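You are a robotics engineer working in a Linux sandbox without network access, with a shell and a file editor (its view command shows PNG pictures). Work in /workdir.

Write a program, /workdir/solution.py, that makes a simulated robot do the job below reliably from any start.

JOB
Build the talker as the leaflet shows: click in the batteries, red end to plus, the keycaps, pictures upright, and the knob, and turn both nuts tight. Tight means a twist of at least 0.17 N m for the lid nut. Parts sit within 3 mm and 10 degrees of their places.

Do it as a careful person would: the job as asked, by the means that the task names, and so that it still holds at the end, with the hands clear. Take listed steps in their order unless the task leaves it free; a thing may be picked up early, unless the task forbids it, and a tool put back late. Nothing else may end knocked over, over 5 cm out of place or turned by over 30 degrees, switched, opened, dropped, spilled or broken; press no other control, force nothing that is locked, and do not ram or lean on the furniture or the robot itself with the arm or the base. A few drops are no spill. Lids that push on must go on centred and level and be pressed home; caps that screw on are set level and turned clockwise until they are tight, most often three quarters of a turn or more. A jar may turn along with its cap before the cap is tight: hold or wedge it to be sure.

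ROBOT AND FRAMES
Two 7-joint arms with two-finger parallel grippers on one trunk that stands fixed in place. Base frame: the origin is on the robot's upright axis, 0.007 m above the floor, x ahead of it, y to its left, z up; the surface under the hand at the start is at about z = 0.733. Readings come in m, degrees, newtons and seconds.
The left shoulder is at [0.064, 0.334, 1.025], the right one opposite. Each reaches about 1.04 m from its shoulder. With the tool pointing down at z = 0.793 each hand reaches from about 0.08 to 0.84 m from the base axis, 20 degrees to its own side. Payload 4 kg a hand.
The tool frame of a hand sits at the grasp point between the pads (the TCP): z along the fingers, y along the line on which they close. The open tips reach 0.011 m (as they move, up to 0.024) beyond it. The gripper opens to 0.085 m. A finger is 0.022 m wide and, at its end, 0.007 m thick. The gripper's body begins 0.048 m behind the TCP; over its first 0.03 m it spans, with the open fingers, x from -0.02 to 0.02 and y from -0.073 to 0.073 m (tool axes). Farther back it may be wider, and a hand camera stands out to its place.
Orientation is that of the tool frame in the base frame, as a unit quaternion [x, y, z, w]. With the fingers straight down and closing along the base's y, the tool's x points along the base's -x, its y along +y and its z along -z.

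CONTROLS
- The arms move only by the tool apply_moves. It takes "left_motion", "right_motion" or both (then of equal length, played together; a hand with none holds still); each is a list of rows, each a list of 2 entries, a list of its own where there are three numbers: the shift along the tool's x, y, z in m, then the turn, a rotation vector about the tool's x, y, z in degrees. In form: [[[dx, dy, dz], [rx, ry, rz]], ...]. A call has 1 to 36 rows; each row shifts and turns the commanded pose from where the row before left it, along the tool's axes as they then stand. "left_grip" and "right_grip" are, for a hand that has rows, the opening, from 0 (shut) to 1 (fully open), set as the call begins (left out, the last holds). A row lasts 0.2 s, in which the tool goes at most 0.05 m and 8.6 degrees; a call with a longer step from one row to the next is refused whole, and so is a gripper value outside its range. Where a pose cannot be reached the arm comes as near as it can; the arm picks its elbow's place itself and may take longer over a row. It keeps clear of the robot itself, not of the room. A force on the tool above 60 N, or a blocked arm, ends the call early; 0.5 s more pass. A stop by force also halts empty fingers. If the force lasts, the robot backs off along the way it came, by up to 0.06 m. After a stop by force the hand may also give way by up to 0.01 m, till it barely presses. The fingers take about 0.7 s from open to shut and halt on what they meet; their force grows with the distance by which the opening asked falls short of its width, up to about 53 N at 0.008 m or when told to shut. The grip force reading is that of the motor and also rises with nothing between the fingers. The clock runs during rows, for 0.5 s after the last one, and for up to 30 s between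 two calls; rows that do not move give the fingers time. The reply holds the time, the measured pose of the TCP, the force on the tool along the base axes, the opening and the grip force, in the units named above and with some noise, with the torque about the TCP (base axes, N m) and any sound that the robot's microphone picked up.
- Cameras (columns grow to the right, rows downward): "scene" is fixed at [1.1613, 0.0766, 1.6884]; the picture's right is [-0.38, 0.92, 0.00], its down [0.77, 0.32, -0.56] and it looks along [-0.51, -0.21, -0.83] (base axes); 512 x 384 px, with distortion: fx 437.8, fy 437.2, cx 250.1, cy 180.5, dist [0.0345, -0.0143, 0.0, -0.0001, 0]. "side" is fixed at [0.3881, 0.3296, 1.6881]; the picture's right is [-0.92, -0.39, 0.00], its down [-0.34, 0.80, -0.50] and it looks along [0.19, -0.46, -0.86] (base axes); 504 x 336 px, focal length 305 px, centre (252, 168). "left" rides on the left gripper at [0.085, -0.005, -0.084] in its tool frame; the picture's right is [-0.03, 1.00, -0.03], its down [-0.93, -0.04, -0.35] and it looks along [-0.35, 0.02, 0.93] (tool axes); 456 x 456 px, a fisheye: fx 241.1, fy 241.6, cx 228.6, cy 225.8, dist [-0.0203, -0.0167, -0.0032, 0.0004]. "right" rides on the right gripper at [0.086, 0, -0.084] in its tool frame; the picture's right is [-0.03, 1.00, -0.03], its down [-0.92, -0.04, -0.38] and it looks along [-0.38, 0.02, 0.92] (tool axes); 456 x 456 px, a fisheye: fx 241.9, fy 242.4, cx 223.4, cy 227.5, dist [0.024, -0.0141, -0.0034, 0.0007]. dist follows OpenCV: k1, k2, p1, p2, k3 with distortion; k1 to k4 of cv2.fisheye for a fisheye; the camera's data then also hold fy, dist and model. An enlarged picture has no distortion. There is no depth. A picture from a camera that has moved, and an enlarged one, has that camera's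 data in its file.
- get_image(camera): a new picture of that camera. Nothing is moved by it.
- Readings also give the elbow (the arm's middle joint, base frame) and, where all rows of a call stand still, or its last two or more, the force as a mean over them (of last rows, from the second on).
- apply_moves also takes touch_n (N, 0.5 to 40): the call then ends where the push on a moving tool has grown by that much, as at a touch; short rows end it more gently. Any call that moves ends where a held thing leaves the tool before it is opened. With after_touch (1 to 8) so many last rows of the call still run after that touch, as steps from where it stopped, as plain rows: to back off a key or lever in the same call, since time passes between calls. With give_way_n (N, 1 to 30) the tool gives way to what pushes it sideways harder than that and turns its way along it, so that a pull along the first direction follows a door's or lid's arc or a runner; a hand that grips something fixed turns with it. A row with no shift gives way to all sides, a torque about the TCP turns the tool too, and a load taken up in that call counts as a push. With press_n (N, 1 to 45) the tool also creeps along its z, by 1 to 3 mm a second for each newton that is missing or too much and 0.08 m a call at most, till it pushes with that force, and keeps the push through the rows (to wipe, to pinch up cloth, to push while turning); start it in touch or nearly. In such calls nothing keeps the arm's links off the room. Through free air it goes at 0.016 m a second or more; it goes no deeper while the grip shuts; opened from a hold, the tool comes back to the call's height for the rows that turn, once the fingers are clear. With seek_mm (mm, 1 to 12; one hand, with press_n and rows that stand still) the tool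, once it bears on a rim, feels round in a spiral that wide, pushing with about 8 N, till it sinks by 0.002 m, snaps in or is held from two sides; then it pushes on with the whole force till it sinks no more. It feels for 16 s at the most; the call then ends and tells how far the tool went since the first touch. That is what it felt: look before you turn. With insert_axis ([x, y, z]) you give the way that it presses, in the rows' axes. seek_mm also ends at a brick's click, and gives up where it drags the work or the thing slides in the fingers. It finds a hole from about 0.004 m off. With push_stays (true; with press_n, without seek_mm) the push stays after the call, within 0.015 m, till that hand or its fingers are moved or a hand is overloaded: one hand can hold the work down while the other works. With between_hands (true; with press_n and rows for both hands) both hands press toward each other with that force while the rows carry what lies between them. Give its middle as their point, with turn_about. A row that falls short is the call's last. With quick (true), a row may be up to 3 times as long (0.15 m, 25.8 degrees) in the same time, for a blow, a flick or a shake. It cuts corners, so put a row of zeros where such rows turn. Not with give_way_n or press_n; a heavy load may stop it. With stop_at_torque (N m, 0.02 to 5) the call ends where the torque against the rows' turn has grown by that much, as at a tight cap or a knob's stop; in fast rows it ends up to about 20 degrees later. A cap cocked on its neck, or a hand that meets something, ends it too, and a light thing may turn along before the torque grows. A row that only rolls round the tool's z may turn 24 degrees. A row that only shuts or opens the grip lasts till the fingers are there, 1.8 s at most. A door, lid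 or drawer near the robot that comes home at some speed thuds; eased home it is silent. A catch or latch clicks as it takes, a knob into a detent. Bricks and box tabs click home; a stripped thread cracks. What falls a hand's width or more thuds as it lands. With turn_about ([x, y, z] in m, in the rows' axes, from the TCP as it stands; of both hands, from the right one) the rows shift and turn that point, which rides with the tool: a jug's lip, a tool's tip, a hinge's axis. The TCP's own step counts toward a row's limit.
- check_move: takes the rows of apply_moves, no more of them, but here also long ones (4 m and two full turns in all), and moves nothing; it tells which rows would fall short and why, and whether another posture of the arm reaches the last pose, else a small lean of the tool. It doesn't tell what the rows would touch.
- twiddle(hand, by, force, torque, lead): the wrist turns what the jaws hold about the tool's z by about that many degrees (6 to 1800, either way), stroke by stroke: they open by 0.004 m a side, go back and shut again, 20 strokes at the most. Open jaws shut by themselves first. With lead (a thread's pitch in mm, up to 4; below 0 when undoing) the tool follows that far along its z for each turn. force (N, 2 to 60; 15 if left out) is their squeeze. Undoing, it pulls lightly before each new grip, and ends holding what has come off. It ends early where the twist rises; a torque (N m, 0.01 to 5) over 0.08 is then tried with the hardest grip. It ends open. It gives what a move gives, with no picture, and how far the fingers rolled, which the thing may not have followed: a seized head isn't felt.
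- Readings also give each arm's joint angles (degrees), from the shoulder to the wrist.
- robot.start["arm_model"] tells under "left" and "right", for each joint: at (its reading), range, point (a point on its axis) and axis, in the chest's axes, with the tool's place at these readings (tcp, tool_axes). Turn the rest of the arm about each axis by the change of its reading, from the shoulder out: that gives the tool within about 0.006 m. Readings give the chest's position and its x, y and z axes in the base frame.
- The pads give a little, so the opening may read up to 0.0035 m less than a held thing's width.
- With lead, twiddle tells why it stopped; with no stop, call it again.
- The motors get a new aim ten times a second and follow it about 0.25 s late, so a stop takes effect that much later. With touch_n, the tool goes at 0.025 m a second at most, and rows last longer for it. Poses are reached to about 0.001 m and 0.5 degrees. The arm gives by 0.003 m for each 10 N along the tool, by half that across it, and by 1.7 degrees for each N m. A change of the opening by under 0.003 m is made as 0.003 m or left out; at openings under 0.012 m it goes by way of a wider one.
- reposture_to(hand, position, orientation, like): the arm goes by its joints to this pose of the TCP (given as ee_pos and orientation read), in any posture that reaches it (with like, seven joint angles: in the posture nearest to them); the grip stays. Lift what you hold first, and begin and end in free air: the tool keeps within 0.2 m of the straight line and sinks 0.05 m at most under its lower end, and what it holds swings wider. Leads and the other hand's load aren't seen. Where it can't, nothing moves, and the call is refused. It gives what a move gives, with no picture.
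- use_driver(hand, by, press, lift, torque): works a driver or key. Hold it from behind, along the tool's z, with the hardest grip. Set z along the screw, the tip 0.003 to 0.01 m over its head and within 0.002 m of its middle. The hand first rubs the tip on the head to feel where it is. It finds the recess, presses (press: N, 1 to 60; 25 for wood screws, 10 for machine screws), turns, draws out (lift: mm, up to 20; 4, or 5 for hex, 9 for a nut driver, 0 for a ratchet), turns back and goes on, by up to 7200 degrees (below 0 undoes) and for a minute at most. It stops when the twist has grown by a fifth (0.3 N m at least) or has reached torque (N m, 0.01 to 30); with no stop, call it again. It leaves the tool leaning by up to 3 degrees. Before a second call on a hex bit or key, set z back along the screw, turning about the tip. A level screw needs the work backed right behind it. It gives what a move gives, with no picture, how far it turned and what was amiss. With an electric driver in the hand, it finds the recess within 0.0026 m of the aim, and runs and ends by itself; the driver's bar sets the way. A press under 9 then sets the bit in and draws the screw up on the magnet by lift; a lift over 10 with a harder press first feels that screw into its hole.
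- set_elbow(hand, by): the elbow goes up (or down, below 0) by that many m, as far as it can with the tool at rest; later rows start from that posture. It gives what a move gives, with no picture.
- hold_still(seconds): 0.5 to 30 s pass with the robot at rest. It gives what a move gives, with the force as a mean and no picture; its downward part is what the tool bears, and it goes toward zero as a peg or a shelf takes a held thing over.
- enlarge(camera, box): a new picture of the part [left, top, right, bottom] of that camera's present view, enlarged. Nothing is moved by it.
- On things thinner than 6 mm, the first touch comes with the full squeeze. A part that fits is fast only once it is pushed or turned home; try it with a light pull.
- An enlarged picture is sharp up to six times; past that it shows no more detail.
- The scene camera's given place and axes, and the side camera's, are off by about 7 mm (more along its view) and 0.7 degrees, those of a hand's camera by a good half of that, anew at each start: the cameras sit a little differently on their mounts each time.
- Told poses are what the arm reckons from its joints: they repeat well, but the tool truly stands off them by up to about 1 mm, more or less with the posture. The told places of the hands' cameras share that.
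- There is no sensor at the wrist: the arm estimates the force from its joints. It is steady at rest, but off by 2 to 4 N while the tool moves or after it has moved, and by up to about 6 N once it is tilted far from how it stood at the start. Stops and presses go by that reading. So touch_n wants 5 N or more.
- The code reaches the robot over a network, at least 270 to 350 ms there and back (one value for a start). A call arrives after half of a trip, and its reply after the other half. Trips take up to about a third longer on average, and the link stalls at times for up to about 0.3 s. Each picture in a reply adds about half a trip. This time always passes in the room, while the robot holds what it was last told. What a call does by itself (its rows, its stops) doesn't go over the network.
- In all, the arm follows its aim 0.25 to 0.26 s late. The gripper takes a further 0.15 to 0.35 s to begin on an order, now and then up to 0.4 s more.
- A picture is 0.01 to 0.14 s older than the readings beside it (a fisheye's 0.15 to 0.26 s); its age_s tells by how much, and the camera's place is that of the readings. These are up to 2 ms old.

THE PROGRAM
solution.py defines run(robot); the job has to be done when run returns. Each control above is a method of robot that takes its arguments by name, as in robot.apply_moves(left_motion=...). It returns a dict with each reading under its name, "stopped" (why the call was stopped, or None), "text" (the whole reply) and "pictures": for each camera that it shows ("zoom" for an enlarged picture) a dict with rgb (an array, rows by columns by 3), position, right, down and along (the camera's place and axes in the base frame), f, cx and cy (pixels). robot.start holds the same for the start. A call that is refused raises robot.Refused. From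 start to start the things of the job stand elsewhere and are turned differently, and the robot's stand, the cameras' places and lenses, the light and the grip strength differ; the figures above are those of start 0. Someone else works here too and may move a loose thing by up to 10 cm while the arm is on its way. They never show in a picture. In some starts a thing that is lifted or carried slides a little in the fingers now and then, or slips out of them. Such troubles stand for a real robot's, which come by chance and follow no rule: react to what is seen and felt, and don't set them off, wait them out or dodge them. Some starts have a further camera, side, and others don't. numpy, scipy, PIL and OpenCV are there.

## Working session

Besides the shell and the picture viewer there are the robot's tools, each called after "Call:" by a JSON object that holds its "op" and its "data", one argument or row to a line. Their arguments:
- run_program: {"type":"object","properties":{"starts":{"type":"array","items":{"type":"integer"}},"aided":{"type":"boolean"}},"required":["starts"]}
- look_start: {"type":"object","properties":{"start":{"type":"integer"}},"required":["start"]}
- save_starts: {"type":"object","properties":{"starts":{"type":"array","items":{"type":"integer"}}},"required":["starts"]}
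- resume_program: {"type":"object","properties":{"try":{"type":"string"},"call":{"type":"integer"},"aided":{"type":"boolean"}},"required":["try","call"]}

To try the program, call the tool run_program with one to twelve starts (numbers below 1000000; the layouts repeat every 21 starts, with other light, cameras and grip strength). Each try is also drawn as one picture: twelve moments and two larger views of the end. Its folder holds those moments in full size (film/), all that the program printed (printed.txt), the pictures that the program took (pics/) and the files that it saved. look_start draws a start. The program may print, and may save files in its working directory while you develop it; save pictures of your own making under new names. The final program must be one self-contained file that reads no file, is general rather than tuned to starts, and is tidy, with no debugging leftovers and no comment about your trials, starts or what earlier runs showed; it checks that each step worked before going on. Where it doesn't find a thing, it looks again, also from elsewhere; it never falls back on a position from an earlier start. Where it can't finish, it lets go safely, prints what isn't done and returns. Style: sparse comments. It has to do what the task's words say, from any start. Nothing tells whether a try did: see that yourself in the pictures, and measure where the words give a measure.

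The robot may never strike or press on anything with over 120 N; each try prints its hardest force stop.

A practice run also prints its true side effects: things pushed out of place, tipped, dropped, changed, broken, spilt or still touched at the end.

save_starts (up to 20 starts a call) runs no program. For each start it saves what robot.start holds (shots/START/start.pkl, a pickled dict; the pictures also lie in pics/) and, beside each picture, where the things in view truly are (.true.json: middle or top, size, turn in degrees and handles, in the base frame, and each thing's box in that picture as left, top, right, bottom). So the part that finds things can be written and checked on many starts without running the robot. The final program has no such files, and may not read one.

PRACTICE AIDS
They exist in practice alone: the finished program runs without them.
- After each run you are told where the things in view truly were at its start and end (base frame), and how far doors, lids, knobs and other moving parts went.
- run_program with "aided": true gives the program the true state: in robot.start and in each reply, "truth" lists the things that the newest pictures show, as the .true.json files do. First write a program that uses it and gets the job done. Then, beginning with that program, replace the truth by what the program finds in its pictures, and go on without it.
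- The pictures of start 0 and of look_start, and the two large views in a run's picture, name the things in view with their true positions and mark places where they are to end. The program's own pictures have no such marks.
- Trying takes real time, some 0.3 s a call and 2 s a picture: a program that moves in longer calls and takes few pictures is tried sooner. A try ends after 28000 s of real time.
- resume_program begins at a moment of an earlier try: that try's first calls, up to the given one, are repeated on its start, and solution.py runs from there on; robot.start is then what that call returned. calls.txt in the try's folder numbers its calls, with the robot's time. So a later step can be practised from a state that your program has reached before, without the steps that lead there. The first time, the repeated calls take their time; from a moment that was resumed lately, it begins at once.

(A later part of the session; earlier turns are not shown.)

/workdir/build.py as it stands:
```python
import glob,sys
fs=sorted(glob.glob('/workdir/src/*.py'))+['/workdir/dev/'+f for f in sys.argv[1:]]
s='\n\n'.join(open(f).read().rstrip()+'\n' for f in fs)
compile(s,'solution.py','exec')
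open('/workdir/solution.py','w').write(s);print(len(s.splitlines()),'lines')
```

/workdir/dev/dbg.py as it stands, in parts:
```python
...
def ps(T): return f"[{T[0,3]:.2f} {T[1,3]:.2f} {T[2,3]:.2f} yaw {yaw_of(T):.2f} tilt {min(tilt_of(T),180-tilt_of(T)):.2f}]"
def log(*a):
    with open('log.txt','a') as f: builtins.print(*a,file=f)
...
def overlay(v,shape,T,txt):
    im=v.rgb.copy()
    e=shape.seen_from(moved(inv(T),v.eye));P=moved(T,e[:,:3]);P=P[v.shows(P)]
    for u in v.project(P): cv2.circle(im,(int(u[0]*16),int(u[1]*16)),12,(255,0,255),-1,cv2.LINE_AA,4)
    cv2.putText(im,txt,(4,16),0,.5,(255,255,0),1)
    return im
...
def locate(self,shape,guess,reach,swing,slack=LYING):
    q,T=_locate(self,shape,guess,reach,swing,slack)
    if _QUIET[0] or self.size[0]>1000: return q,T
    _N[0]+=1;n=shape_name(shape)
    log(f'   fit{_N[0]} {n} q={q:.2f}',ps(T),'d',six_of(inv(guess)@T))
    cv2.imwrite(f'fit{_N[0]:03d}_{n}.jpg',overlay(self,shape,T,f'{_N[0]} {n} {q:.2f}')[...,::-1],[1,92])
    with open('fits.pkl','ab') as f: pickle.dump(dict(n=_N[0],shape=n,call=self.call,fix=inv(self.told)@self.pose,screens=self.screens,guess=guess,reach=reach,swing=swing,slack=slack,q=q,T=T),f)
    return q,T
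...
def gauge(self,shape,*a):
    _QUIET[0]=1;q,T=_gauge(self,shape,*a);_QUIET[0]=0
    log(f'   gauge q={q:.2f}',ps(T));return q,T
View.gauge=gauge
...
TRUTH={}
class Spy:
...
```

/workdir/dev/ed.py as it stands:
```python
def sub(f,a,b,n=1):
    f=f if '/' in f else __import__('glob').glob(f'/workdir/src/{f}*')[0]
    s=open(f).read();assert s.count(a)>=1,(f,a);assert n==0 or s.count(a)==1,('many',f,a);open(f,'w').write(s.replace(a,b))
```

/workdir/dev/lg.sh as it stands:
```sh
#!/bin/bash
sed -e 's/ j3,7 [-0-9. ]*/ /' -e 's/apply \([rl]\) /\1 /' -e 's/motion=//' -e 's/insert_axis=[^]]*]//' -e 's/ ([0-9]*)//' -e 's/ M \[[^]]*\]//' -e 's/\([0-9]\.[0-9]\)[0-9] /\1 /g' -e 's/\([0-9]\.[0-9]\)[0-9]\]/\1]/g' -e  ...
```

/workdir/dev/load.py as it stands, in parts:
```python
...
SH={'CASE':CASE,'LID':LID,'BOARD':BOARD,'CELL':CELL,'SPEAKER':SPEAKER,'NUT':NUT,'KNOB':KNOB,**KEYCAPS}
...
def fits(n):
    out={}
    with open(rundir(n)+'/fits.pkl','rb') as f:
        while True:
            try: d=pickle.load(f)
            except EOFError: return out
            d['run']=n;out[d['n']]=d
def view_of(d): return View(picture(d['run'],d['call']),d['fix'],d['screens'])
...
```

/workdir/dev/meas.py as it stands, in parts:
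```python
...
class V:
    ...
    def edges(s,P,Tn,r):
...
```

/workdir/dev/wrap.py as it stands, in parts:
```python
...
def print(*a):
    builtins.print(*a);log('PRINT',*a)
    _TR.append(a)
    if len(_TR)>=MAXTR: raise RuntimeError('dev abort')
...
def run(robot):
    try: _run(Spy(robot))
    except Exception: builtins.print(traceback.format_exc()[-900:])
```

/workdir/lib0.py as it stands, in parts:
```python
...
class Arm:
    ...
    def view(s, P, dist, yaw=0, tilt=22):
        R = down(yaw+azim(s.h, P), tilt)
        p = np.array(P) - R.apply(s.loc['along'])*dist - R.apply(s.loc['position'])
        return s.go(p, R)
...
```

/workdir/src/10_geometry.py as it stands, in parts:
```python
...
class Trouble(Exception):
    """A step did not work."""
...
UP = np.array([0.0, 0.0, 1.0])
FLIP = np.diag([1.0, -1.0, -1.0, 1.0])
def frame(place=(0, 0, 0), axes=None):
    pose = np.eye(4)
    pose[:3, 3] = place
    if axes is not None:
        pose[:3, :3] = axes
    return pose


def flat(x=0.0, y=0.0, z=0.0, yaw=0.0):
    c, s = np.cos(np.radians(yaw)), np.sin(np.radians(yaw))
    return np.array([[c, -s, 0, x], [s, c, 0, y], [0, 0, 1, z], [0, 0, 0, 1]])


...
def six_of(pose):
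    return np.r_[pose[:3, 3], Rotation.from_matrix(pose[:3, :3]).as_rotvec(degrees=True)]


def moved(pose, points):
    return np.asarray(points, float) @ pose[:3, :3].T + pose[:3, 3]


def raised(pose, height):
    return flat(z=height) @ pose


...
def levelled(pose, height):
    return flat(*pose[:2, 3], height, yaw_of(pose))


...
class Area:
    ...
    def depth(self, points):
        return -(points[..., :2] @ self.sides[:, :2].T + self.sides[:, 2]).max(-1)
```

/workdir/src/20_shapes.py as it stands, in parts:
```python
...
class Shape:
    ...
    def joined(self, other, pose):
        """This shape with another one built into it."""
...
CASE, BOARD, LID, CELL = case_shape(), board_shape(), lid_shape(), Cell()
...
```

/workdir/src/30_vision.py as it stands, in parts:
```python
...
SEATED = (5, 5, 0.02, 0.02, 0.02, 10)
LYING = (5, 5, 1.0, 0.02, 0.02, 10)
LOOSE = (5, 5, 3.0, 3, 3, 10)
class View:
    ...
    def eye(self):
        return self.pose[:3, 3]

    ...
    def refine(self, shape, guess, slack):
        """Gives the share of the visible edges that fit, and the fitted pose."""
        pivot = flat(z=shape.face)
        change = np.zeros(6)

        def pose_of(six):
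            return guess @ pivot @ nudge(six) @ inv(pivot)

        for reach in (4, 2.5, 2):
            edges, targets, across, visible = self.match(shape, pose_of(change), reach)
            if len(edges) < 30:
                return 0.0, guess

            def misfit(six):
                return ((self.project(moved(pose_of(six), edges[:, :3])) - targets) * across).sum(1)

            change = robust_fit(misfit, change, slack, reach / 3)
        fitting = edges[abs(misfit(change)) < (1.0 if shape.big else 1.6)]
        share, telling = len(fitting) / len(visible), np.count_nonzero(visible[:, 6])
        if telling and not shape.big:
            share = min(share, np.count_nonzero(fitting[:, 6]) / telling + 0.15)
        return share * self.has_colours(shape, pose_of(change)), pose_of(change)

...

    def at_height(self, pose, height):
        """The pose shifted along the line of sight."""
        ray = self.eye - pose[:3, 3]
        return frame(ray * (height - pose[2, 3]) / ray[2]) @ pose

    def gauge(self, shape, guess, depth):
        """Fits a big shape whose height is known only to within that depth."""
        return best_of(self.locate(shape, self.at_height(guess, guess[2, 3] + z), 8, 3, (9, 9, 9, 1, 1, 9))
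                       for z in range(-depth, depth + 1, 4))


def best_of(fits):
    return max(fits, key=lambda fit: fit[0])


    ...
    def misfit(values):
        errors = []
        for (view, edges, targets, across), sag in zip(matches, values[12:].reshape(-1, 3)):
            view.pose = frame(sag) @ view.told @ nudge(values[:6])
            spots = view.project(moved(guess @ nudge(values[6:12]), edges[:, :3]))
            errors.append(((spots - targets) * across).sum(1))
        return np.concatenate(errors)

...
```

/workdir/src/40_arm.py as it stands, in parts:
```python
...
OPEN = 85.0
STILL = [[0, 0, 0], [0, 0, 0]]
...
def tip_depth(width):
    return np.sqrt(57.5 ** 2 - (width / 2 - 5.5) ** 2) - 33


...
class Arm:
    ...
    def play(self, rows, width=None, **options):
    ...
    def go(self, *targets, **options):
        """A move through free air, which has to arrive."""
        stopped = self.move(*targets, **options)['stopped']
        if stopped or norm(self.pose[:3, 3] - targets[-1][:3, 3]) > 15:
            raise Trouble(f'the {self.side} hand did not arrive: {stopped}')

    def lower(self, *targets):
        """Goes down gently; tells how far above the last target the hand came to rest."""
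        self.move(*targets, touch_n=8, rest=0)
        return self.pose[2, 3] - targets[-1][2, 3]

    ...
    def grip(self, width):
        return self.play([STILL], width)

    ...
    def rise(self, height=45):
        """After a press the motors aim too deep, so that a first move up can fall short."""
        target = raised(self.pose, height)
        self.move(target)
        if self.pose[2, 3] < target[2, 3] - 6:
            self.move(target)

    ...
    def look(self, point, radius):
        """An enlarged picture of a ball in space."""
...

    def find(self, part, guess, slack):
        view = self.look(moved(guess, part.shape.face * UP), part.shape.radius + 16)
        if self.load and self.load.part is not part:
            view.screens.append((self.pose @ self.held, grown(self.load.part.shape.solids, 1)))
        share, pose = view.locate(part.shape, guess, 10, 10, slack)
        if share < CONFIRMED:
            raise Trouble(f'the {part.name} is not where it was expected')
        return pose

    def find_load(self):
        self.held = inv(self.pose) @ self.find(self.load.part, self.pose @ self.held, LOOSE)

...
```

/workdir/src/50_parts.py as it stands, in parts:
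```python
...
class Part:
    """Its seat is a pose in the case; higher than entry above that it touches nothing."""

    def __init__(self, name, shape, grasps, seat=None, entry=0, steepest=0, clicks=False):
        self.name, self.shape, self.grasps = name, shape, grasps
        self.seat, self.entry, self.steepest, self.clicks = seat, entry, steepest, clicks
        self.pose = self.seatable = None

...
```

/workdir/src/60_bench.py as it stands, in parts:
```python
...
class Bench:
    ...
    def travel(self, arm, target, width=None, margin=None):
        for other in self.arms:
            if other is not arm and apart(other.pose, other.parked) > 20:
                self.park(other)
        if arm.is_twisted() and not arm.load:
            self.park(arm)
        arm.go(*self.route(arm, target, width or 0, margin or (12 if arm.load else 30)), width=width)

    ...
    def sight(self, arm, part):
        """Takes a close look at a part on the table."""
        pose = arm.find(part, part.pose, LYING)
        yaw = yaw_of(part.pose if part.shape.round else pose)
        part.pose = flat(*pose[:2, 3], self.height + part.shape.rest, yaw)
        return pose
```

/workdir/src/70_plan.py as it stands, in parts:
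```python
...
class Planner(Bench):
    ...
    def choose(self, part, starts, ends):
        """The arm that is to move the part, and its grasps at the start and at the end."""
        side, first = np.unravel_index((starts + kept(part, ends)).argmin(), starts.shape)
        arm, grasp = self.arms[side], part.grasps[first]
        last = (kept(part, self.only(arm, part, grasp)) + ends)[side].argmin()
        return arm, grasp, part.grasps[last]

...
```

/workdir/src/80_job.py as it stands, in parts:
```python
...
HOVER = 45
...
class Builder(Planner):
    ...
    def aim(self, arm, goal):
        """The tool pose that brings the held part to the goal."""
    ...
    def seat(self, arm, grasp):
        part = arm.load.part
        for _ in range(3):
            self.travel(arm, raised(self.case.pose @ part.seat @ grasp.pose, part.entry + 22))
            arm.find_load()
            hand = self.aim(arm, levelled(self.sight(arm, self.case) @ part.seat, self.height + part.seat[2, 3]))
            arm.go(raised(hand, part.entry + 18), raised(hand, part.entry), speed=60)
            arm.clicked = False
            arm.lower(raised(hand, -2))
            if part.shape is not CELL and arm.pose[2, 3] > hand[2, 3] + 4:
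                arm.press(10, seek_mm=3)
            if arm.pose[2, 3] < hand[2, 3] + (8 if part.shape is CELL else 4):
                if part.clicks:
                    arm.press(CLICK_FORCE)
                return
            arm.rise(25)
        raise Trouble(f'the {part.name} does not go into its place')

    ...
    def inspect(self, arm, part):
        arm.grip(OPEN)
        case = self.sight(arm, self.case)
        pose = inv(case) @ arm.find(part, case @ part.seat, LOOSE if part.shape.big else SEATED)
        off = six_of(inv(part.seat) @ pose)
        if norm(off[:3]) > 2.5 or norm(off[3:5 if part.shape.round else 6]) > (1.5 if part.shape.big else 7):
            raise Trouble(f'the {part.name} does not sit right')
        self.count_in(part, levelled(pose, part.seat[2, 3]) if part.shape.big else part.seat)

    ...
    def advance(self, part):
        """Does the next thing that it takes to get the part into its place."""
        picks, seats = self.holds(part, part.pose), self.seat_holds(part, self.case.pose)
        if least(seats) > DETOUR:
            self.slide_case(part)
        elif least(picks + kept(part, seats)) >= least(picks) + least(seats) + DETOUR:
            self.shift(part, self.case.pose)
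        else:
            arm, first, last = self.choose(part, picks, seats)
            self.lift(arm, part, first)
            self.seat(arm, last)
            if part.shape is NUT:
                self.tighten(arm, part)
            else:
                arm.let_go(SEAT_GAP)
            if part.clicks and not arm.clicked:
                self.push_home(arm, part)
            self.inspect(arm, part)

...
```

```bash
cd /workdir/dev; python3 - <<'EOF'
from ed import sub
sub('30','''        fitting = edges[abs(misfit(change)) < (1.0 if shape.big else 1.6)]
        share, telling = len(fitting) / len(visible), np.count_nonzero(visible[:, 6])
        if telling and not shape.big:
            share = min(share, np.count_nonzero(fitting[:, 6]) / telling + 0.15)
''','''        fitting = np.exp(-0.5 * misfit(change) ** 2)
        share, telling = fitting.sum() / len(visible), np.count_nonzero(visible[:, 6])
        if telling and not shape.big:
            share = min(share, fitting[edges[:, 6] != 0].sum() / telling + 0.15)
''')
sub('30','''    def at_height(self, pose, height):
        """The pose shifted along the line of sight."""
        ray = self.eye - pose[:3, 3]
        return frame(ray * (height - pose[2, 3]) / ray[2]) @ pose

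    def gauge(self, shape, guess, depth):
        """Fits a big shape whose height is known only to within that depth."""
        return best_of(self.locate(shape, self.at_height(guess, guess[2, 3] + z), 8, 3, (9, 9, 9, 1, 1, 9))
                       for z in range(-depth, depth + 1, 4))
''','''    def gauge(self, shape, guess, depth, slack=LOOSE):
        """Fits a shape whose place on the line of sight is known only to within that depth."""
        ray = self.eye - moved(guess, shape.face * UP)
        return best_of(self.locate(shape, frame(ray * z / ray[2]) @ guess, shape.radius / 16, 3, slack)
                       for z in np.arange(-depth, depth + 1, 4 if shape.big else 1.6))
''')
sub('40','''    def find(self, part, guess, slack):
''','''    def find(self, part, guess, slack, depth=0):
''')
sub('40','''10, 10, slack)
''','''10, 10, slack)
        if depth:
            share, pose = view.gauge(part.shape, pose, depth, slack)
''')
sub('40','self.pose @ self.held, LOOSE)','self.pose @ self.held, LOOSE, depth=8)')
sub('80','''            hand = self.aim(arm, levelled(self.sight(arm, self.case) @ part.seat, self.height + part.seat[2, 3]))
            arm.go(raised(hand, part.entry + 18), raised(hand, part.entry), speed=60)
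            arm.clicked = False
            arm.lower(raised(hand, -2))
''','''            if part.shape is not LID:
                self.sight(arm, self.case)
            hand = self.aim(arm, self.case.pose @ part.seat)
            arm.clicked = False
            arm.lower(raised(hand, part.entry + 18), raised(hand, -2))
''')
sub('80','''            arm, first, last = self.choose(part, picks, seats)
''','''            arm, first, last = self.choose(part, picks, seats)
            if part.shape is LID:  # once in the hand, it hides the case
                self.travel(arm, raised(self.case.pose @ part.seat @ last.pose, HOVER), OPEN)
                self.sight(arm, self.case)
''')
sub('80','''        case = self.sight(arm, self.case)
        pose = inv(case) @ arm.find(part, case @ part.seat, LOOSE if part.shape.big else SEATED)
        off = six_of(inv(part.seat) @ pose)
        if norm(off[:3]) > 2.5 or norm(off[3:5 if part.shape.round else 6]) > (1.5 if part.shape.big else 7):
            raise Trouble(f'the {part.name} does not sit right')
''','''        whole = Part('talker', self.case.shape.joined(part.shape, part.seat))
        case = arm.find(whole, self.case.pose, LYING)
        self.case.pose = levelled(case, self.height)
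        pose = inv(case) @ arm.find(part, case @ part.seat, LOOSE if part.shape.big else SEATED)
        off = six_of(inv(part.seat) @ pose)
        if (max(norm(off[:3]), case[2, 3] - self.height) > 2.8
                or norm(off[3:5 if part.shape.round else 6]) > (1.5 if part.shape.big else 7)):
            raise Trouble(f'the {part.name} does not sit right')
''')
sub('50','name, shape, grasps, seat=None','name, shape, grasps=(), seat=None')
sub('/workdir/dev/dbg.py','''    log(f'   gauge q={q:.2f}',ps(T));return q,T''','''    log(f'   gauge q={q:.2f}',ps(T),'d',six_of(inv(_LG[0])@T))
    if self.size[0]<1000: cv2.imwrite(f'fit{_N[0]:03d}_g.jpg',overlay(self,shape,T,f'{_N[0]} g {q:.2f}')[...,::-1],[1,92])
    return q,T
_LG=[np.eye(4)]''')
sub('/workdir/dev/dbg.py','_N[0]+=1;n=','_LG[0]=guess;_N[0]+=1;n=')
EOF
cat > t8.py <<'EOF'
from load import *
import sys
F=fits(int(sys.argv[1]))
for n,d in F.items():
    if d['shape'] not in SH: continue
    v=view_of(d);sh=SH[d['shape']];g=d['guess'];t=time.time()
    q,T=v.locate(sh,g,d['reach'],d['swing'],d['slack'])
    s=f"{n} {d['shape']} old {d['q']:.2f} new {q:.2f}"
    if d['slack']==LOOSE:
        q,T=v.gauge(sh,T,8);print(s,f'g {q:.2f}',six_of(inv(g)@T),f'{time.time()-t:.1f}s')
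    else: print(s,end=' | ')
EOF
python3 t8.py 26; cat t6.py
```

```text
1 CASE old 0.90 new 0.87 | 2 CASE old 0.83 new 0.80 | 3 CASE old 0.83 new 0.80 | 4 CASE old 0.70 new 0.72 | 5 CASE old 0.64 new 0.66 | 6 CASE old 0.89 new 0.89 | 7 CASE old 0.89 new 0.87 | 8 CASE old 0.89 new 0.87 | 9 CELL old 0.81 new 0.77 | 10 CELL old 0.88 new 0.76 g 0.79 [-0.3  -0.03  0.03 -0.05 -0.87 -0.22] 0.8s
11 CELL old 0.91 new 0.79 | 12 CELL old 0.93 new 0.84 | 13 CELL old 0.90 new 0.76 g 0.76 [ 0.59 -0.61  0.07  0.07 -1.    0.42] 0.8s
14 CASE old 0.87 new 0.85 | 15 CASE old 0.76 new 0.76 | 16 CELL old 0.79 new 0.73 | 17 CELL old 0.92 new 0.86 | 18 CELL old 0.69 new 0.62 g 0.66 [ 0.72 -0.69  0.96  0.03  0.1   0.49] 0.8s
21 CELL old 0.71 new 0.63 | 22 SPEAKER old 0.94 new 0.86 | 23 SPEAKER old 0.95 new 0.91 g 0.91 [ 0.67  0.45  0.82  0.36 -0.05 -0.08] 0.3s
26 SPEAKER old 0.93 new 0.90 | 27 BOARD old 0.96 new 0.92 | 28 BOARD old 0.89 new 0.86 g 0.87 [-0.55  0.13  0.04  0.13 -0.16  0.01] 0.6s
31 BOARD old 0.94 new 0.90 g 0.90 [-0.02  0.54  0.3   0.1   0.05  0.17] 0.8s
32 more old 0.99 new 0.92 | 33 more old 0.80 new 0.75 g 0.92 [ 0.41  0.22 -3.32 -0.5   0.58 -0.03] 0.8s
35 more old 0.84 new 0.77 g 0.92 [-2.77  0.46 -2.49  0.72  1.5  -0.39] 0.8s
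38 more old 0.93 new 0.86 | 39 drink old 0.98 new 0.95 | 40 drink old 0.93 new 0.92 g 0.92 [ 0.8  -0.4   1.39  0.19  0.03  0.21] 0.8s
43 drink old 0.92 new 0.87 | 44 eat old 0.94 new 0.90 | 45 eat old 0.91 new 0.79 g 0.88 [-0.14  0.01 -3.05 -0.5  -1.5   0.11] 0.8s
47 eat old 0.89 new 0.77 g 0.88 [ 2.36  0.42 -2.18  0.98 -1.67  0.2 ] 0.8s
50 eat old 0.99 new 0.93 | 51 yes old 0.91 new 0.87 | 52 yes old 0.93 new 0.91 g 0.91 [-0.19 -0.85  0.44  0.24  0.    0.46] 0.8s
55 yes old 0.98 new 0.92 | 56 no old 1.00 new 0.95 | 57 no old 0.96 new 0.95 g 0.95 [-0.19 -2.03 -0.79  0.17 -0.26 -0.65] 0.8s
58 no old 0.99 new 0.94 | 59 no old 0.95 new 0.92 g 0.92 [ 0.4   0.11  0.81  0.08 -0.1  -0.02] 0.8s
62 no old 0.99 new 0.92 | 63 help old 1.00 new 0.97 | 64 help old 0.90 new 0.87 g 0.87 [-2.1   0.36 -0.91 -0.06  0.43 -0.57] 0.8s
67 help old 1.00 new 0.98 | 68 LID old 0.99 new 0.96 | 69 LID old 0.87 new 0.87 g 0.88 [ 0.68  0.85  0.83 -0.07 -0.02  0.17] 0.8s
72 LID old 0.23 new 0.26 | from load import *
import sys
_h=View.hunt;LAST=[]
def h(s,*a): o=_h(s,*a);LAST.append(round(o[0]*100));return o
View.hunt=h
for d in sys.argv[1:]:
    st=pickle.load(open(d+'/state.pkl','rb'));vs=[scan_of(d,k) for k in(1,2)];t0=time.time()
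    B=Bench(Dummy());B.height=st['height'];B.case.pose=st['case'];LAST.clear()
    miss=B.identify([B.case,*B.loose],vs);o=''
    for p in [B.case,*B.loose]:
        if p.pose is None: continue
        e=min([(norm(p.pose[:2,3]-np.array(t['centre'][:2])*1e3),0 if p.shape.round else wrap(yaw_of(p.pose)-t['yaw'])) for t in st['truth'].get(NM.get(p.name,p.name),[])],default=(-1,0))
        o+=f'{p.name[:4]} {e[0]:.1f}/{e[1]:.0f}, '
    print(d,f'{time.time()-t0:.0f}s',[p.name for p in miss],o,LAST,flush=True)
    pickle.dump(dict(poses=[p.pose for p in [B.case,*B.loose]],screens=[v.screens for v in vs]),open(d+'/found.pkl','wb'))
```

```bash
cd /workdir; sed -i 's/traceback.format_exc()\[-900:\]/traceback.format_exc()[-600:] if len(_TR)<MAXTR else "dev abort"/; s/MAXTR=3/MAXTR=4/' dev/wrap.py; python3 build.py dbg.py wrap.py; cd dev; (python3 t6.py ../runs/023_start* > /tmp/t6.txt 2>&1 &)
```

```text
1515 lines
```

Call:
{"op": "run_program", "data": {
  "starts": [13],
  "aided": true
}}

```text
start 13: the program ran to its end; ended at 1141 s after 415 calls; force stops 0; side effects: none; picture: runs/027_start13/film.png
truly, at the start (base frame, m): talker case middle [0.683, -0.251, 0.763], turned -113.0 degrees; speaker middle [0.479, -0.264, 0.752], turned -109.0 degrees; switch board middle [0.637, -0.498, 0.751], turned -92.0 degrees; talker lid middle [0.764, 0.049, 0.76], turned 166.0 degrees; battery middle [0.8, -0.387, 0.748], turned 60.0 degrees; battery middle [0.542, -0.227, 0.748], turned -6.0 degrees; more keycap middle [0.521, -0.515, 0.749], turned -75.0 degrees; drink keycap middle [0.566, -0.021, 0.749], turned -159.0 degrees; eat keycap middle [0.608, 0.235, 0.749], turned -46.0 degrees; yes keycap middle [0.535, -0.587, 0.749],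 turned -106.0 degrees; no keycap middle [0.519, -0.124, 0.749], turned 38.0 degrees; help keycap middle [0.637, -0.064, 0.749], turned -116.0 degrees; lid nut middle [0.675, -0.687, 0.747], turned 53.0 degrees; lid nut middle [0.404, -0.504, 0.747], turned -139.0 degrees; volume knob middle [0.461, -0.482, 0.75], turned -150.0 degrees; battery rest middle [0.491, -0.346, 0.745], turned 92.0 degrees
truly, at the end (base frame, m): talker case middle [0.684, -0.251, 0.763], turned -113.0 degrees; speaker middle [0.768, -0.201, 0.758], turned -81.0 degrees; switch board middle [0.656, -0.24, 0.763], turned -113.0 degrees; talker lid middle [0.684, -0.251, 0.774], turned -113.0 degrees; battery middle [0.726, -0.301, 0.758], turned -113.0 degrees; battery middle [0.748, -0.249, 0.758], turned -113.0 degrees; more keycap middle [0.7, -0.2, 0.773], turned -113.0 degrees; drink keycap middle [0.679, -0.25, 0.773], turned -113.0 degrees; eat keycap middle [0.658, -0.299, 0.773], turned -113.0 degrees; yes keycap middle [0.654, -0.18, 0.773], turned -115.0 degrees; no keycap middle [0.633, -0.23, 0.773], turned -113.0 degrees; help keycap middle [0.612, -0.279, 0.773], turned -113.0 degrees; lid nut middle [0.636, -0.333, 0.78], turned -20.0 degrees; lid nut middle [0.71, -0.16, 0.78], turned -63.0 degrees; volume knob middle [0.706, -0.348, 0.784], turned -113.0 degrees; battery rest middle [0.491, -0.346, 0.745], turned 92.0 degrees
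The talker is built.
```

```bash
cd /workdir; cat /tmp/t6.txt; ls runs/027_start13 | grep -v -E "^fit|^state|^scan"; dev/lg.sh 027 | grep -E "gauge" | tail -14 | cut -c1-120;  sed -n '/advance nut/,$p' runs/027*/log.txt | sed -e 's/ j3,7 [-0-9. ]*/ /' -e 's/insert_axis=[^]]*]//' | cut -c1-230 | awk 'NR<16 || (NR>62 && NR<82)'
```

```text
../runs/023_start13 46s ['nut'] case 1.1/0, batt 3.2/1, batt 5.5/-0, spea 1.1/0, boar 0.2/-0, more 0.9/1, drin 0.8/1, eat  0.8/-1, yes  0.6/1, no k 0.8/-0, help 1.4/0, lid 0.9/1, nut 1.4/0, knob 1.3/0,  [90, 86, 95, 69, 70, 59, 70, 98, 76, 76, 87, 28, 83, 83, 79, 77, 67, 30, 28, 30, 76]
../runs/023_start2 46s ['battery'] case 1.4/0, batt 1.4/-1, spea 2.0/0, boar 1.3/-1, more 1.3/0, drin 0.8/-0, eat  1.5/-0, yes  2.1/0, no k 1.6/-0, help 1.5/-0, lid 0.9/-0, nut 1.4/0, nut 3.3/0, knob 1.2/0,  [87, 85, 96, 74, 50, 0, 97, 83, 77, 82, 77, 20, 80, 75, 78, 53, 82, 77, 77]
../runs/023_start3 49s [] case 0.6/0, batt 0.8/-0, batt 0.6/1, spea 0.6/0, boar 0.0/-0, more 1.3/-0, drin 0.1/0, eat  0.0/-0, yes  0.8/-0, no k 0.9/-0, help 0.1/-0, lid 1.0/-0, nut 0.9/0, nut 0.2/0, knob 0.5/0,  [89, 94, 96, 83, 83, 72, 97, 28, 83, 87, 30, 85, 90, 33, 79, 76, 84, 28, 62, 79, 78]
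../runs/023_start7 48s ['nut'] case 0.6/0, batt 0.4/0, batt 1.5/-0, spea 0.5/0, boar 0.3/-0, more 1.0/0, drin 1.2/0, eat  0.7/-0, yes  0.4/1, no k 0.3/0, help 0.4/-1, lid 0.4/0, nut 0.6/0, knob 0.8/0,  [91, 24, 92, 86, 66, 85, 37, 97, 23, 81, 83, 91, 31, 86, 75, 82, 82, 64, 78, 60, 32, 72, 83]
calls.txt
film
film.png
log.txt
pics
printed.txt
solution.py
 gauge q=0.8 [745.6 -249.7 795.3 y-112.6 t0.5] d [ 0.5 0.2 -0.8 -0. -0.3 0.5 ]
 gauge q=0.8 [724.9 -303.3 793.9 y-112.6 t0.6] d [ 0.7 0.6 -1.4 0.0 -0.1 0.2]
 gauge q=0.9 [766.8 -201.3 778.7 y-142.6 t0.4] d [ 0.2 -1.2 -0.5 -0.0 0.2 -0. ]
 gauge q=0.7 [655.7 -241.6 786.3 y-112.3 t1.5] d [ 1.0 -0.3 0.4 -1.9 -0.4 0.3]
 gauge q=0.8 [696.3 -198.2 795.1 y-112.5 t1.6] d [ 0.3 -1.9 -2.1 -1.6 -0.3 0.1]
 gauge q=0.8 [678.6 -249.0 795.0 y-113.1 t0.4] d [-0.1 0.1 -0.8 -0.1 -0.3 0.2]
 gauge q=0.8 [656.0 -299.8 795.2 y-112.9 t1.8] d [ 0.0 0.7 -0.4 1.8 0.0 -0. ]
 gauge q=0.8 [655.3 -181.9 794.3 y-112.8 t0.8] d [ 0.4 0.3 -0.3 0.2 -0.3 0.3 ]
 gauge q=0.8 [631.7 -230.2 795.4 y-112.7 t0.6] d [ 0.0 -0.1 -0.2 0.5 -0.1 0.3 ]
 gauge q=0.8 [610.3 -279.9 796.7 y-113.0 t0.6] d [ 0.2 -0.1 -0.1 0.4 -0.4 -0.0]
 gauge q=0.8 [684.2 -252.4 800.2 y-112.3 t0.1] d [-0.0 0.7 -0.7 -0.0 -0. -0.0]
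 gauge q=0.9 [709.2 -160.8 805.6 y-148.0 t0.0] d [ 0.3 0.2 -0.8 0.1 -0.1 -0.2]
 gauge q=0.7 [636.8 -331.6 807.0 y-178.3 t0.8] d [-0.5 -0.4 -0.9 0.4 0.0 -0.4]
 gauge q=0.6 [704.2 -346.3 808.3 y-142.5 t0.6] d [ 1.2 -0.5 -1.4 -0.0 0.2 -0.1]
#### advance nut call 241
## take right nut spin240 tilt0 w24 call 241
242 509.6 (577) apply r motion=16 grip=0.424 [403.20 -504.90 813.10 yaw -38.64 tilt 0.16] F [0.5, -0.6, 1.8] M [0.24, 0.06, -0.07] w 36.3 0.0 
   fit66 NUT q=0.67 [403.07 -504.41 741.08 yaw 81.23 tilt 0.00] d [ 0.77  0.66 -0.35 -0.    0.   -0.01]
244 512.9 (580) apply r touch_n=8 motion=2 [402.70 -504.40 768.60 yaw -38.54 tilt 0.16] F [1.0, 0.0, 2.7] M [-0.02, -0.07, 0.04] w 36.3 0.0 
245 514.4 (581) apply r motion=1 grip=0.0 [402.70 -504.10 768.40 yaw -38.54 tilt 0.16] F [1.3, -0.1, 2.8] M [0.0, -0.04, 0.02] w 23.9 20.2 
246 515.5 (582) apply r motion=1 [402.80 -504.60 788.90 yaw -38.54 tilt 0.11] F [0.4, 0.4, 2.0] M [-0.03, 0.1, -0.05] w 23.9 20.6 
## seat right spin180 tilt0 w24 call 246
247 520.2 (585) apply r motion=19 [709.40 -161.00 833.50 yaw 92.43 tilt 0.00] F [-0.3, 0.2, 2.9] M [-0.08, -0.12, -0.08] w 23.9 20.6 
   fit67 NUT q=0.92 [709.34 -160.58 805.95 yaw -147.78 tilt 0.28] d [ 0.14  0.06 -0.58  0.1   0.14  0.01]
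   gauge q=0.92 [709.28 -160.81 805.69 yaw -148.01 tilt 0.07] d [ 0.32  0.23 -0.84  0.16 -0.15 -0.22]
   fit68 other q=0.80 [683.93 -251.23 742.25 yaw -112.26 tilt 0.00] d [-0.54  0.3   0.82 -0.    0.    0.2 ]
250 524.8 (591) apply r touch_n=8 motion=2 [709.70 -161.20 807.10 yaw 92.27 tilt 0.00] F [2.8, -1.1, 2.4] M [-0.05, 0.38, 0.2] w 23.9 20.7 {'stopped': "stopped in row 2 (right hand): the force on the tool changed by as much as was
## tighten right nut call 250
251 530.9 (598) twidd r by=50 lead=1.0 torque=0.08 [709.20 -160.80 807.10 yaw 42.09 tilt 0.26] F [0.4, -0.6, 1.3] M [0.05, 0.02, 0.16] w 35.9 0.0 {'fingers rolled': 50.0, 'strokes': 1} 
299 739.9 (834) twidd r by=50 lead=1.0 torque=0.08 [709.30 -161.60 800.70 yaw 42.45 tilt 0.23] F [1.6, 0.3, 2.2] M [0.12, 0.2, -0.01] w 35.7 0.1 {'fingers rolled': 50.0, 'strokes': 1} 
300 741.9 (835) apply r motion=6 grip=0.376 [709.60 -160.50 800.30 yaw 92.27 tilt 0.11] F [2.1, 1.9, -0.5] M [-0.21, 0.29, 0.0] w 31.5 0.0 
301 749.0 (846) twidd r by=50 lead=1.0 torque=0.08 [708.80 -160.50 800.10 yaw 41.94 tilt 0.26] F [0.4, -0.1, 2.5] M [0.04, -0.03, -0.15] w 35.7 0.1 {'fingers rolled': 50.0, 'strokes': 1} 
302 751.0 (848) apply r motion=6 grip=0.376 [709.90 -160.90 800.80 yaw 92.75 tilt 0.26] F [1.0, 0.3, 3.0] M [-0.19, 0.02, 0.07] w 31.5 0.0 
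303 757.4 (857) twidd r by=50 lead=1.0 torque=0.08 [709.00 -160.50 801.30 yaw 42.45 tilt 0.26] F [2.0, -1.6, 3.7] M [0.42, 0.29, 0.02] w 35.9 0.1 {'fingers rolled': 50.0, 'strokes': 1} 
304 759.5 (859) apply r motion=6 grip=0.376 [709.80 -161.70 800.40 yaw 92.27 tilt 0.16] F [1.2, -1.6, 2.0] M [0.4, 0.05, 0.08] w 31.9 0.0 
305 765.9 (868) twidd r by=50 lead=1.0 torque=0.08 [708.00 -161.10 800.80 yaw 42.45 tilt 0.23] F [0.7, -1.3, 1.5] M [0.34, 0.0, 0.09] w 35.9 0.1 {'fingers rolled': 50.0, 'strokes': 1} 
306 767.9 (869) apply r motion=6 grip=0.376 [710.30 -161.40 800.50 yaw 92.11 tilt 0.32] F [1.5, -0.4, 1.5] M [-0.04, 0.36, 0.03] w 31.9 0.0 
307 774.6 (879) twidd r by=50 lead=1.0 torque=0.08 [708.50 -160.80 801.00 yaw 42.31 tilt 0.23] F [1.8, 0.6, 2.3] M [-0.04, 0.2, 0.07] w 35.9 0.1 {'fingers rolled': 50.0, 'strokes': 1} 
308 776.6 (880) apply r motion=6 grip=0.376 [709.30 -161.00 800.30 yaw 92.27 tilt 0.26] F [-0.2, -0.7, 2.5] M [0.21, 0.02, -0.11] w 31.9 0.0 
309 789.6 (903) twidd r by=50 lead=1.0 torque=0.08 [708.90 -161.20 800.70 yaw 59.84 tilt 0.51] F [1.3, -1.0, 1.4] M [0.16, 0.11, -0.07] w 35.9 0.1 {'stopped': 'the twist at the wrist rose to the torque asked for', 'fingers rolled'
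310 791.3 (904) apply r motion=4 grip=0.376 [709.50 -161.10 799.70 yaw 92.43 tilt 0.11] F [0.3, 0.8, 0.8] M [-0.13, 0.01, -0.06] w 31.9 0.1 
311 792.8 (905) apply r motion=1 grip=0.0 [709.50 -160.90 800.50 yaw 92.27 tilt 0.16] F [-0.4, 1.9, 2.6] M [-0.42, -0.01, -0.18] w 23.9 20.5 
312 798.2 (918) apply r press_n=15 stop_at_torque=0.45 motion=19 [709.00 -160.80 798.10 yaw 64.11 tilt 0.11] F [-1.6, -0.2, 5.2] M [0.16, -0.26, 0.08] w 23.9 20.7 {'stopped': 'stopped in row 15 (right hand): the torque grew by the
313 800.0 (921) apply r motion=1 grip=0.375 [709.00 -160.80 798.10 yaw 64.11 tilt 0.11] F [-0.6, -0.2, 4.2] M [0.15, -0.19, 0.14] w 31.9 0.0 
314 801.4 (922) apply r motion=2 [709.50 -160.70 843.40 yaw 64.11 tilt 0.11] F [0.8, -1.6, 2.3] M [0.22, -0.02, -0.19] w 31.9 0.0 
## inspect right nut call 314
315 803.3 (923) apply r motion=1 grip=1.0 [709.20 -160.70 842.60 yaw 64.11 tilt 0.11] F [0.9, -2.1, 2.5] M [0.28, -0.03, -0.17] w 84.8 0.0 
   fit69 other q=0.80 [684.25 -251.09 742.35 yaw -112.64 tilt 0.00] d [-0.25  0.24  0.93 -0.    0.   -0.38]
```

View /workdir/runs/027_start13/film.png

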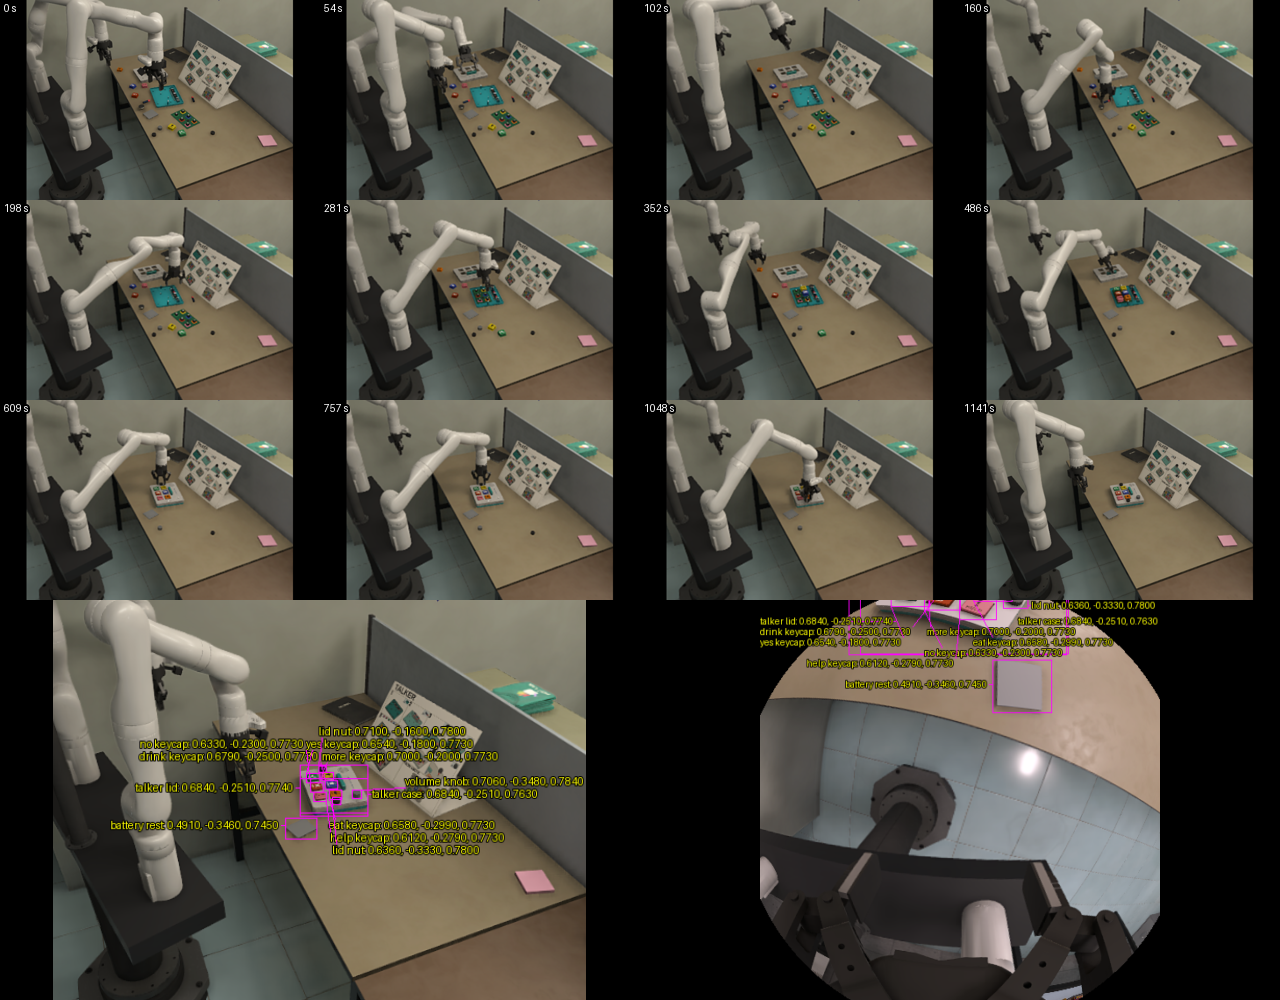

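```bash
cd /workdir; cat > dev/x10.py <<'EOF'
def run(robot):
    r=Spy(robot);a=Arm(r,'right')
    def tr(tag):
        a.look(a.pose[:3,3]-(0,0,25),90)
        n=min(TRUTH['lid nut'],key=lambda t:norm(np.array(t['centre'][:2])*1e3-a.pose[:2,3]));c=TRUTH['talker lid'][0]
        print(tag,'nut',n['yaw'],np.array(n['centre'])*1e3,'lid',c['yaw'],np.array(c['centre'][:2])*1e3,'hand',ps(a.pose))
    base=flat(*a.pose[:2,3],741.43+35+tip_depth(24),67.4)@FLIP
    S=66
    start=base@flat(yaw=-S/2)
    a.grip(29.5);tr('0')
    for k in range(30):
        a.go(start,rest=0)
        o=a.play([STILL]+[[[0,0,0],[0,0,S/6]]]*6,21,stop_at_torque=0.1)
        t=o['time_s'];st=o['stopped']
        a.grip(29.5)
        if st or k%4==0 or k>19: tr(f"{k} {t} {st and st[:60]} {o['right_finger_force']}")
        if st and k>18: break
    a.rise(40)
    for tq in (0.03,0.06,0.1,0.2):
        for sg in (1,-1):
            o=a.play([[[0,0,0],[0,0,sg*2.]]]*16,stop_at_torque=tq);print('air',tq,o['stopped'])
EOF
python3 build.py dbg.py x10.py
```

```text
1503 lines
```

Call:
{"op": "resume_program", "data": {
  "try": "027_start13",
  "call": 250,
  "aided": true
}}

```text
start 13: the program ran to its end; ended at 753 s after 90 calls; force stops 0; side effects: none; picture: runs/028_start13/film.png
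truly, at the start (base frame, m): talker case middle [0.683, -0.251, 0.763], turned -113.0 degrees; speaker middle [0.479, -0.264, 0.752], turned -109.0 degrees; switch board middle [0.637, -0.498, 0.751], turned -92.0 degrees; talker lid middle [0.764, 0.049, 0.76], turned 166.0 degrees; battery middle [0.8, -0.387, 0.748], turned 60.0 degrees; battery middle [0.542, -0.227, 0.748], turned -6.0 degrees; more keycap middle [0.521, -0.515, 0.749], turned -75.0 degrees; drink keycap middle [0.566, -0.021, 0.749], turned -159.0 degrees; eat keycap middle [0.608, 0.235, 0.749], turned -46.0 degrees; yes keycap middle [0.535, -0.587, 0.749], turned -106.0 degrees; no keycap middle [0.519, -0.124, 0.749], turned 38.0 degrees; help keycap middle [0.637, -0.064, 0.749], turned -116.0 degrees; lid nut middle [0.675, -0.687, 0.747], turned 53.0 degrees; lid nut middle [0.404, -0.504, 0.747], turned -139.0 degrees; volume knob middle [0.461, -0.482, 0.75], turned -150.0 degrees; battery rest middle [0.491, -0.346, 0.745], turned 92.0 degrees
truly, at the end (base frame, m): talker case middle [0.684, -0.251, 0.763], turned -113.0 degrees; speaker middle [0.768, -0.201, 0.758], turned -81.0 degrees; switch board middle [0.656, -0.24, 0.763], turned -113.0 degrees; talker lid middle [0.684, -0.251, 0.774], turned -113.0 degrees; battery middle [0.726, -0.3, 0.758], turned -113.0 degrees; battery middle [0.748, -0.249, 0.758], turned -113.0 degrees; more keycap middle [0.7, -0.2, 0.773], turned -113.0 degrees; drink keycap middle [0.679, -0.25, 0.773], turned -113.0 degrees; eat keycap middle [0.658, -0.299, 0.773], turned -113.0 degrees; yes keycap middle [0.654, -0.18, 0.773], turned -115.0 degrees; no keycap middle [0.633, -0.23, 0.773], turned -113.0 degrees; help keycap middle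 [0.612, -0.28, 0.773], turned -113.0 degrees; lid nut middle [0.675, -0.687, 0.747], turned 53.0 degrees; lid nut middle [0.709, -0.16, 0.782], turned -102.0 degrees; volume knob middle [0.461, -0.482, 0.75], turned -150.0 degrees; battery rest middle [0.491, -0.346, 0.745], turned 92.0 degrees
160.  783.] lid -113.0 [ 684. -251.] hand [709.40 -161.40 800.50 yaw 88.87 tilt 0.23]
6 591.8 stopped in row 5 (right hand): the torque grew by the amount 4.4 nut 93.0 [ 709. -160.  783.] lid -113.0 [ 684. -251.] hand [709.20 -161.30 800.70 yaw 81.89 tilt 0.11]
8 608.5 stopped in row 5 (right hand): the torque grew by the amount 4.2 nut 0.0 [ 709. -160.  783.] lid -113.0 [ 684. -251.] hand [709.50 -161.30 800.60 yaw 73.17 tilt 0.57]
9 618.6 stopped in row 4 (right hand): the torque grew by the amount 3.8 nut -10.0 [ 709. -160.  783.] lid -113.0 [ 684. -251.] hand [709.50 -161.30 800.70 yaw 90.16 tilt 0.23]
10 624.5 stopped in row 7 (right hand): the torque grew by the amount 6.2 nut -76.0 [ 709. -160.  783.] lid -113.0 [ 684. -251.] hand [708.60 -161.00 800.40 yaw 35.38 tilt 0.26]
12 642.7 stopped in row 6 (right hand): the torque grew by the amount 4.0 nut 178.0 [ 709. -160.  783.] lid -113.0 [ 684. -251.] hand [709.10 -161.00 800.10 yaw 60.10 tilt 0.26]
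13 648.6 stopped in row 5 (right hand): the torque grew by the amount 3.9 nut 152.0 [ 709. -160.  782.] lid -113.0 [ 684. -251.] hand [709.10 -160.70 800.90 yaw 75.05 tilt 0.16]
16 681.1 stopped in row 4 (right hand): the torque grew by the amount 5.5 nut 12.0 [ 709. -160.  782.] lid -113.0 [ 684. -251.] hand [709.40 -161.90 801.10 yaw 92.75 tilt 0.41]
17 690.7 stopped in row 5 (right hand): the torque grew by the amount 3.6 nut -21.0 [ 709. -160.  782.] lid -113.0 [ 684. -251.] hand [709.00 -160.90 800.90 yaw 67.67 tilt 0.26]
18 700.8 stopped in row 4 (right hand): the torque grew by the amount 3.9 nut -29.0 [ 709. -160.  782.] lid -113.0 [ 684. -251.] hand [709.40 -161.80 800.90 yaw 92.43 tilt 0.16]
20 721.9 stopped in row 3 (right hand): the torque grew by the amount 4.4 nut -102.0 [ 709. -160.  782.] lid -113.0 [ 684. -251.] hand [709.40 -161.30 801.60 yaw 93.89 tilt 0.16]
air 0.03 None
air 0.03 stopped in row 3 (right hand): the torque grew by the amount asked; the commanded pose is now the measured one
air 0.06 stopped in row 10 (right hand): the torque grew by the amount asked; the commanded pose is now the measured one
air 0.06 stopped in row 4 (right hand): the torque grew by the amount asked; the commanded pose is now the measured one
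air 0.1 stopped in row 7 (right hand): the torque grew by the amount asked; the commanded pose is now the measured one
air 0.1 stopped in row 11 (right hand): the torque grew by the amount asked; the commanded pose is now the measured one
air 0.2 None
air 0.2 None
```

```bash
cd /workdir; head -8 runs/028*/printed.txt | cut -c1-200; sed -e 's/ j3,7 [-0-9. ]*/ /' runs/028*/log.txt | cut -c1-200 | sed -n 1,14p
```

```text
0 nut -9.0 [ 709. -160.  784.] lid -113.0 [ 684. -251.] hand [709.60 -160.90 807.20 yaw 92.27 tilt 0.00]
0 536.4 None 5.1 nut -75.0 [ 709. -160.  784.] lid -113.0 [ 684. -251.] hand [709.20 -161.30 801.00 yaw 34.30 tilt 0.16]
1 543.0 stopped in row 5 (right hand): the torque grew by the amount 4.2 nut -102.0 [ 709. -160.  784.] lid -113.0 [ 684. -251.] hand [709.30 -160.90 800.40 yaw 74.15 tilt 0.11]
3 560.1 stopped in row 3 (right hand): the torque grew by the amount 3.7 nut -172.0 [ 709. -160.  784.] lid -113.0 [ 684. -251.] hand [709.10 -160.80 800.20 yaw 96.65 tilt 0.16]
4 570.8 None 4.1 nut 123.0 [ 709. -160.  783.] lid -113.0 [ 684. -251.] hand [708.50 -160.80 800.70 yaw 34.30 tilt 0.34]
5 582.1 stopped in row 4 (right hand): the torque grew by the amount 4.8 nut 112.0 [ 709. -160.  783.] lid -113.0 [ 684. -251.] hand [709.40 -161.40 800.50 yaw 88.87 tilt 0.23]
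6 591.8 stopped in row 5 (right hand): the torque grew by the amount 4.4 nut 93.0 [ 709. -160.  783.] lid -113.0 [ 684. -251.] hand [709.20 -161.30 800.70 yaw 81.89 tilt 0.11]
8 608.5 stopped in row 5 (right hand): the torque grew by the amount 4.2 nut 0.0 [ 709. -160.  783.] lid -113.0 [ 684. -251.] hand [709.50 -161.30 800.60 yaw 73.17 tilt 0.57]
2 527.3 (398) apply r motion=1 grip=0.347 [709.60 -160.90 807.20 yaw 92.27 tilt 0.00] F [2.9, -1.1, 2.6] M [-0.06, 0.39, 0.21] w 30.0 0.0 
4 528.9 (399) apply r motion=1 [709.50 -161.50 800.70 yaw 100.39 tilt 0.11] F [0.8, -0.4, 1.5] M [-0.03, 0.16, 0.17] w 30.0 0.1 
5 536.4 (411) apply r stop_at_torque=0.1 motion=7 grip=0.247 [708.50 -160.90 800.70 yaw 34.19 tilt 0.16] F [-0.2, 0.2, 4.2] M [0.0, 0.34, 0.08] w 23.9 5.1 
6 537.8 (413) apply r motion=1 grip=0.347 [709.20 -161.30 801.00 yaw 34.30 tilt 0.16] F [2.0, 0.3, 2.7] M [-0.01, 0.37, 0.0] w 29.6 0.0 
8 541.0 (416) apply r motion=8 [710.20 -161.20 800.40 yaw 100.55 tilt 0.26] F [0.7, 1.5, 2.3] M [-0.2, 0.12, 0.06] w 29.6 0.1 
9 543.0 (419) apply r stop_at_torque=0.1 motion=7 grip=0.247 [709.30 -160.90 800.30 yaw 74.15 tilt 0.11] F [-0.8, -0.9, 3.0] M [0.13, 0.0, 0.08] w 23.9 4.2 {'stopped': 'stopped in row 5 (right hand): 
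10 544.5 (420) apply r motion=1 grip=0.347 [709.30 -160.90 800.40 yaw 74.15 tilt 0.11] F [-0.1, -1.1, 2.9] M [0.11, -0.03, 0.11] w 29.6 0.0 
12 546.7 (422) apply r motion=4 [709.40 -161.50 800.60 yaw 100.55 tilt 0.16] F [1.3, -1.0, 0.5] M [0.22, 0.24, 0.11] w 29.6 0.1 
13 554.2 (434) apply r stop_at_torque=0.1 motion=7 grip=0.247 [708.30 -160.90 800.40 yaw 34.30 tilt 0.83] F [-2.3, 0.8, 3.5] M [-0.11, 0.23, -0.06] w 23.5 4.2 
14 555.8 (437) apply r motion=1 grip=0.347 [709.20 -161.00 800.50 yaw 34.44 tilt 0.36] F [2.5, -0.2, 3.7] M [0.14, 0.44, 0.06] w 29.6 0.1 
15 558.2 (438) apply r motion=8 [710.20 -160.90 800.10 yaw 100.80 tilt 0.47] F [-0.2, 1.4, 1.3] M [-0.05, -0.02, 0.07] w 29.6 0.1 
16 560.1 (441) apply r stop_at_torque=0.1 motion=7 grip=0.247 [709.10 -160.80 800.30 yaw 96.81 tilt 0.16] F [0.6, 0.6, 1.6] M [0.08, 0.03, 0.01] w 23.5 3.7 {'stopped': 'stopped in row 3 (right hand): 
17 561.4 (442) apply r motion=1 grip=0.347 [709.10 -160.80 800.20 yaw 96.65 tilt 0.16] F [0.9, 0.9, 1.6] M [0.09, 0.0, 0.01] w 29.2 0.0 
19 563.1 (444) apply r motion=1 [709.60 -160.80 800.40 yaw 100.30 tilt 0.32] F [1.0, 1.8, 0.3] M [-0.03, 0.02, -0.03] w 29.2 0.1 
```

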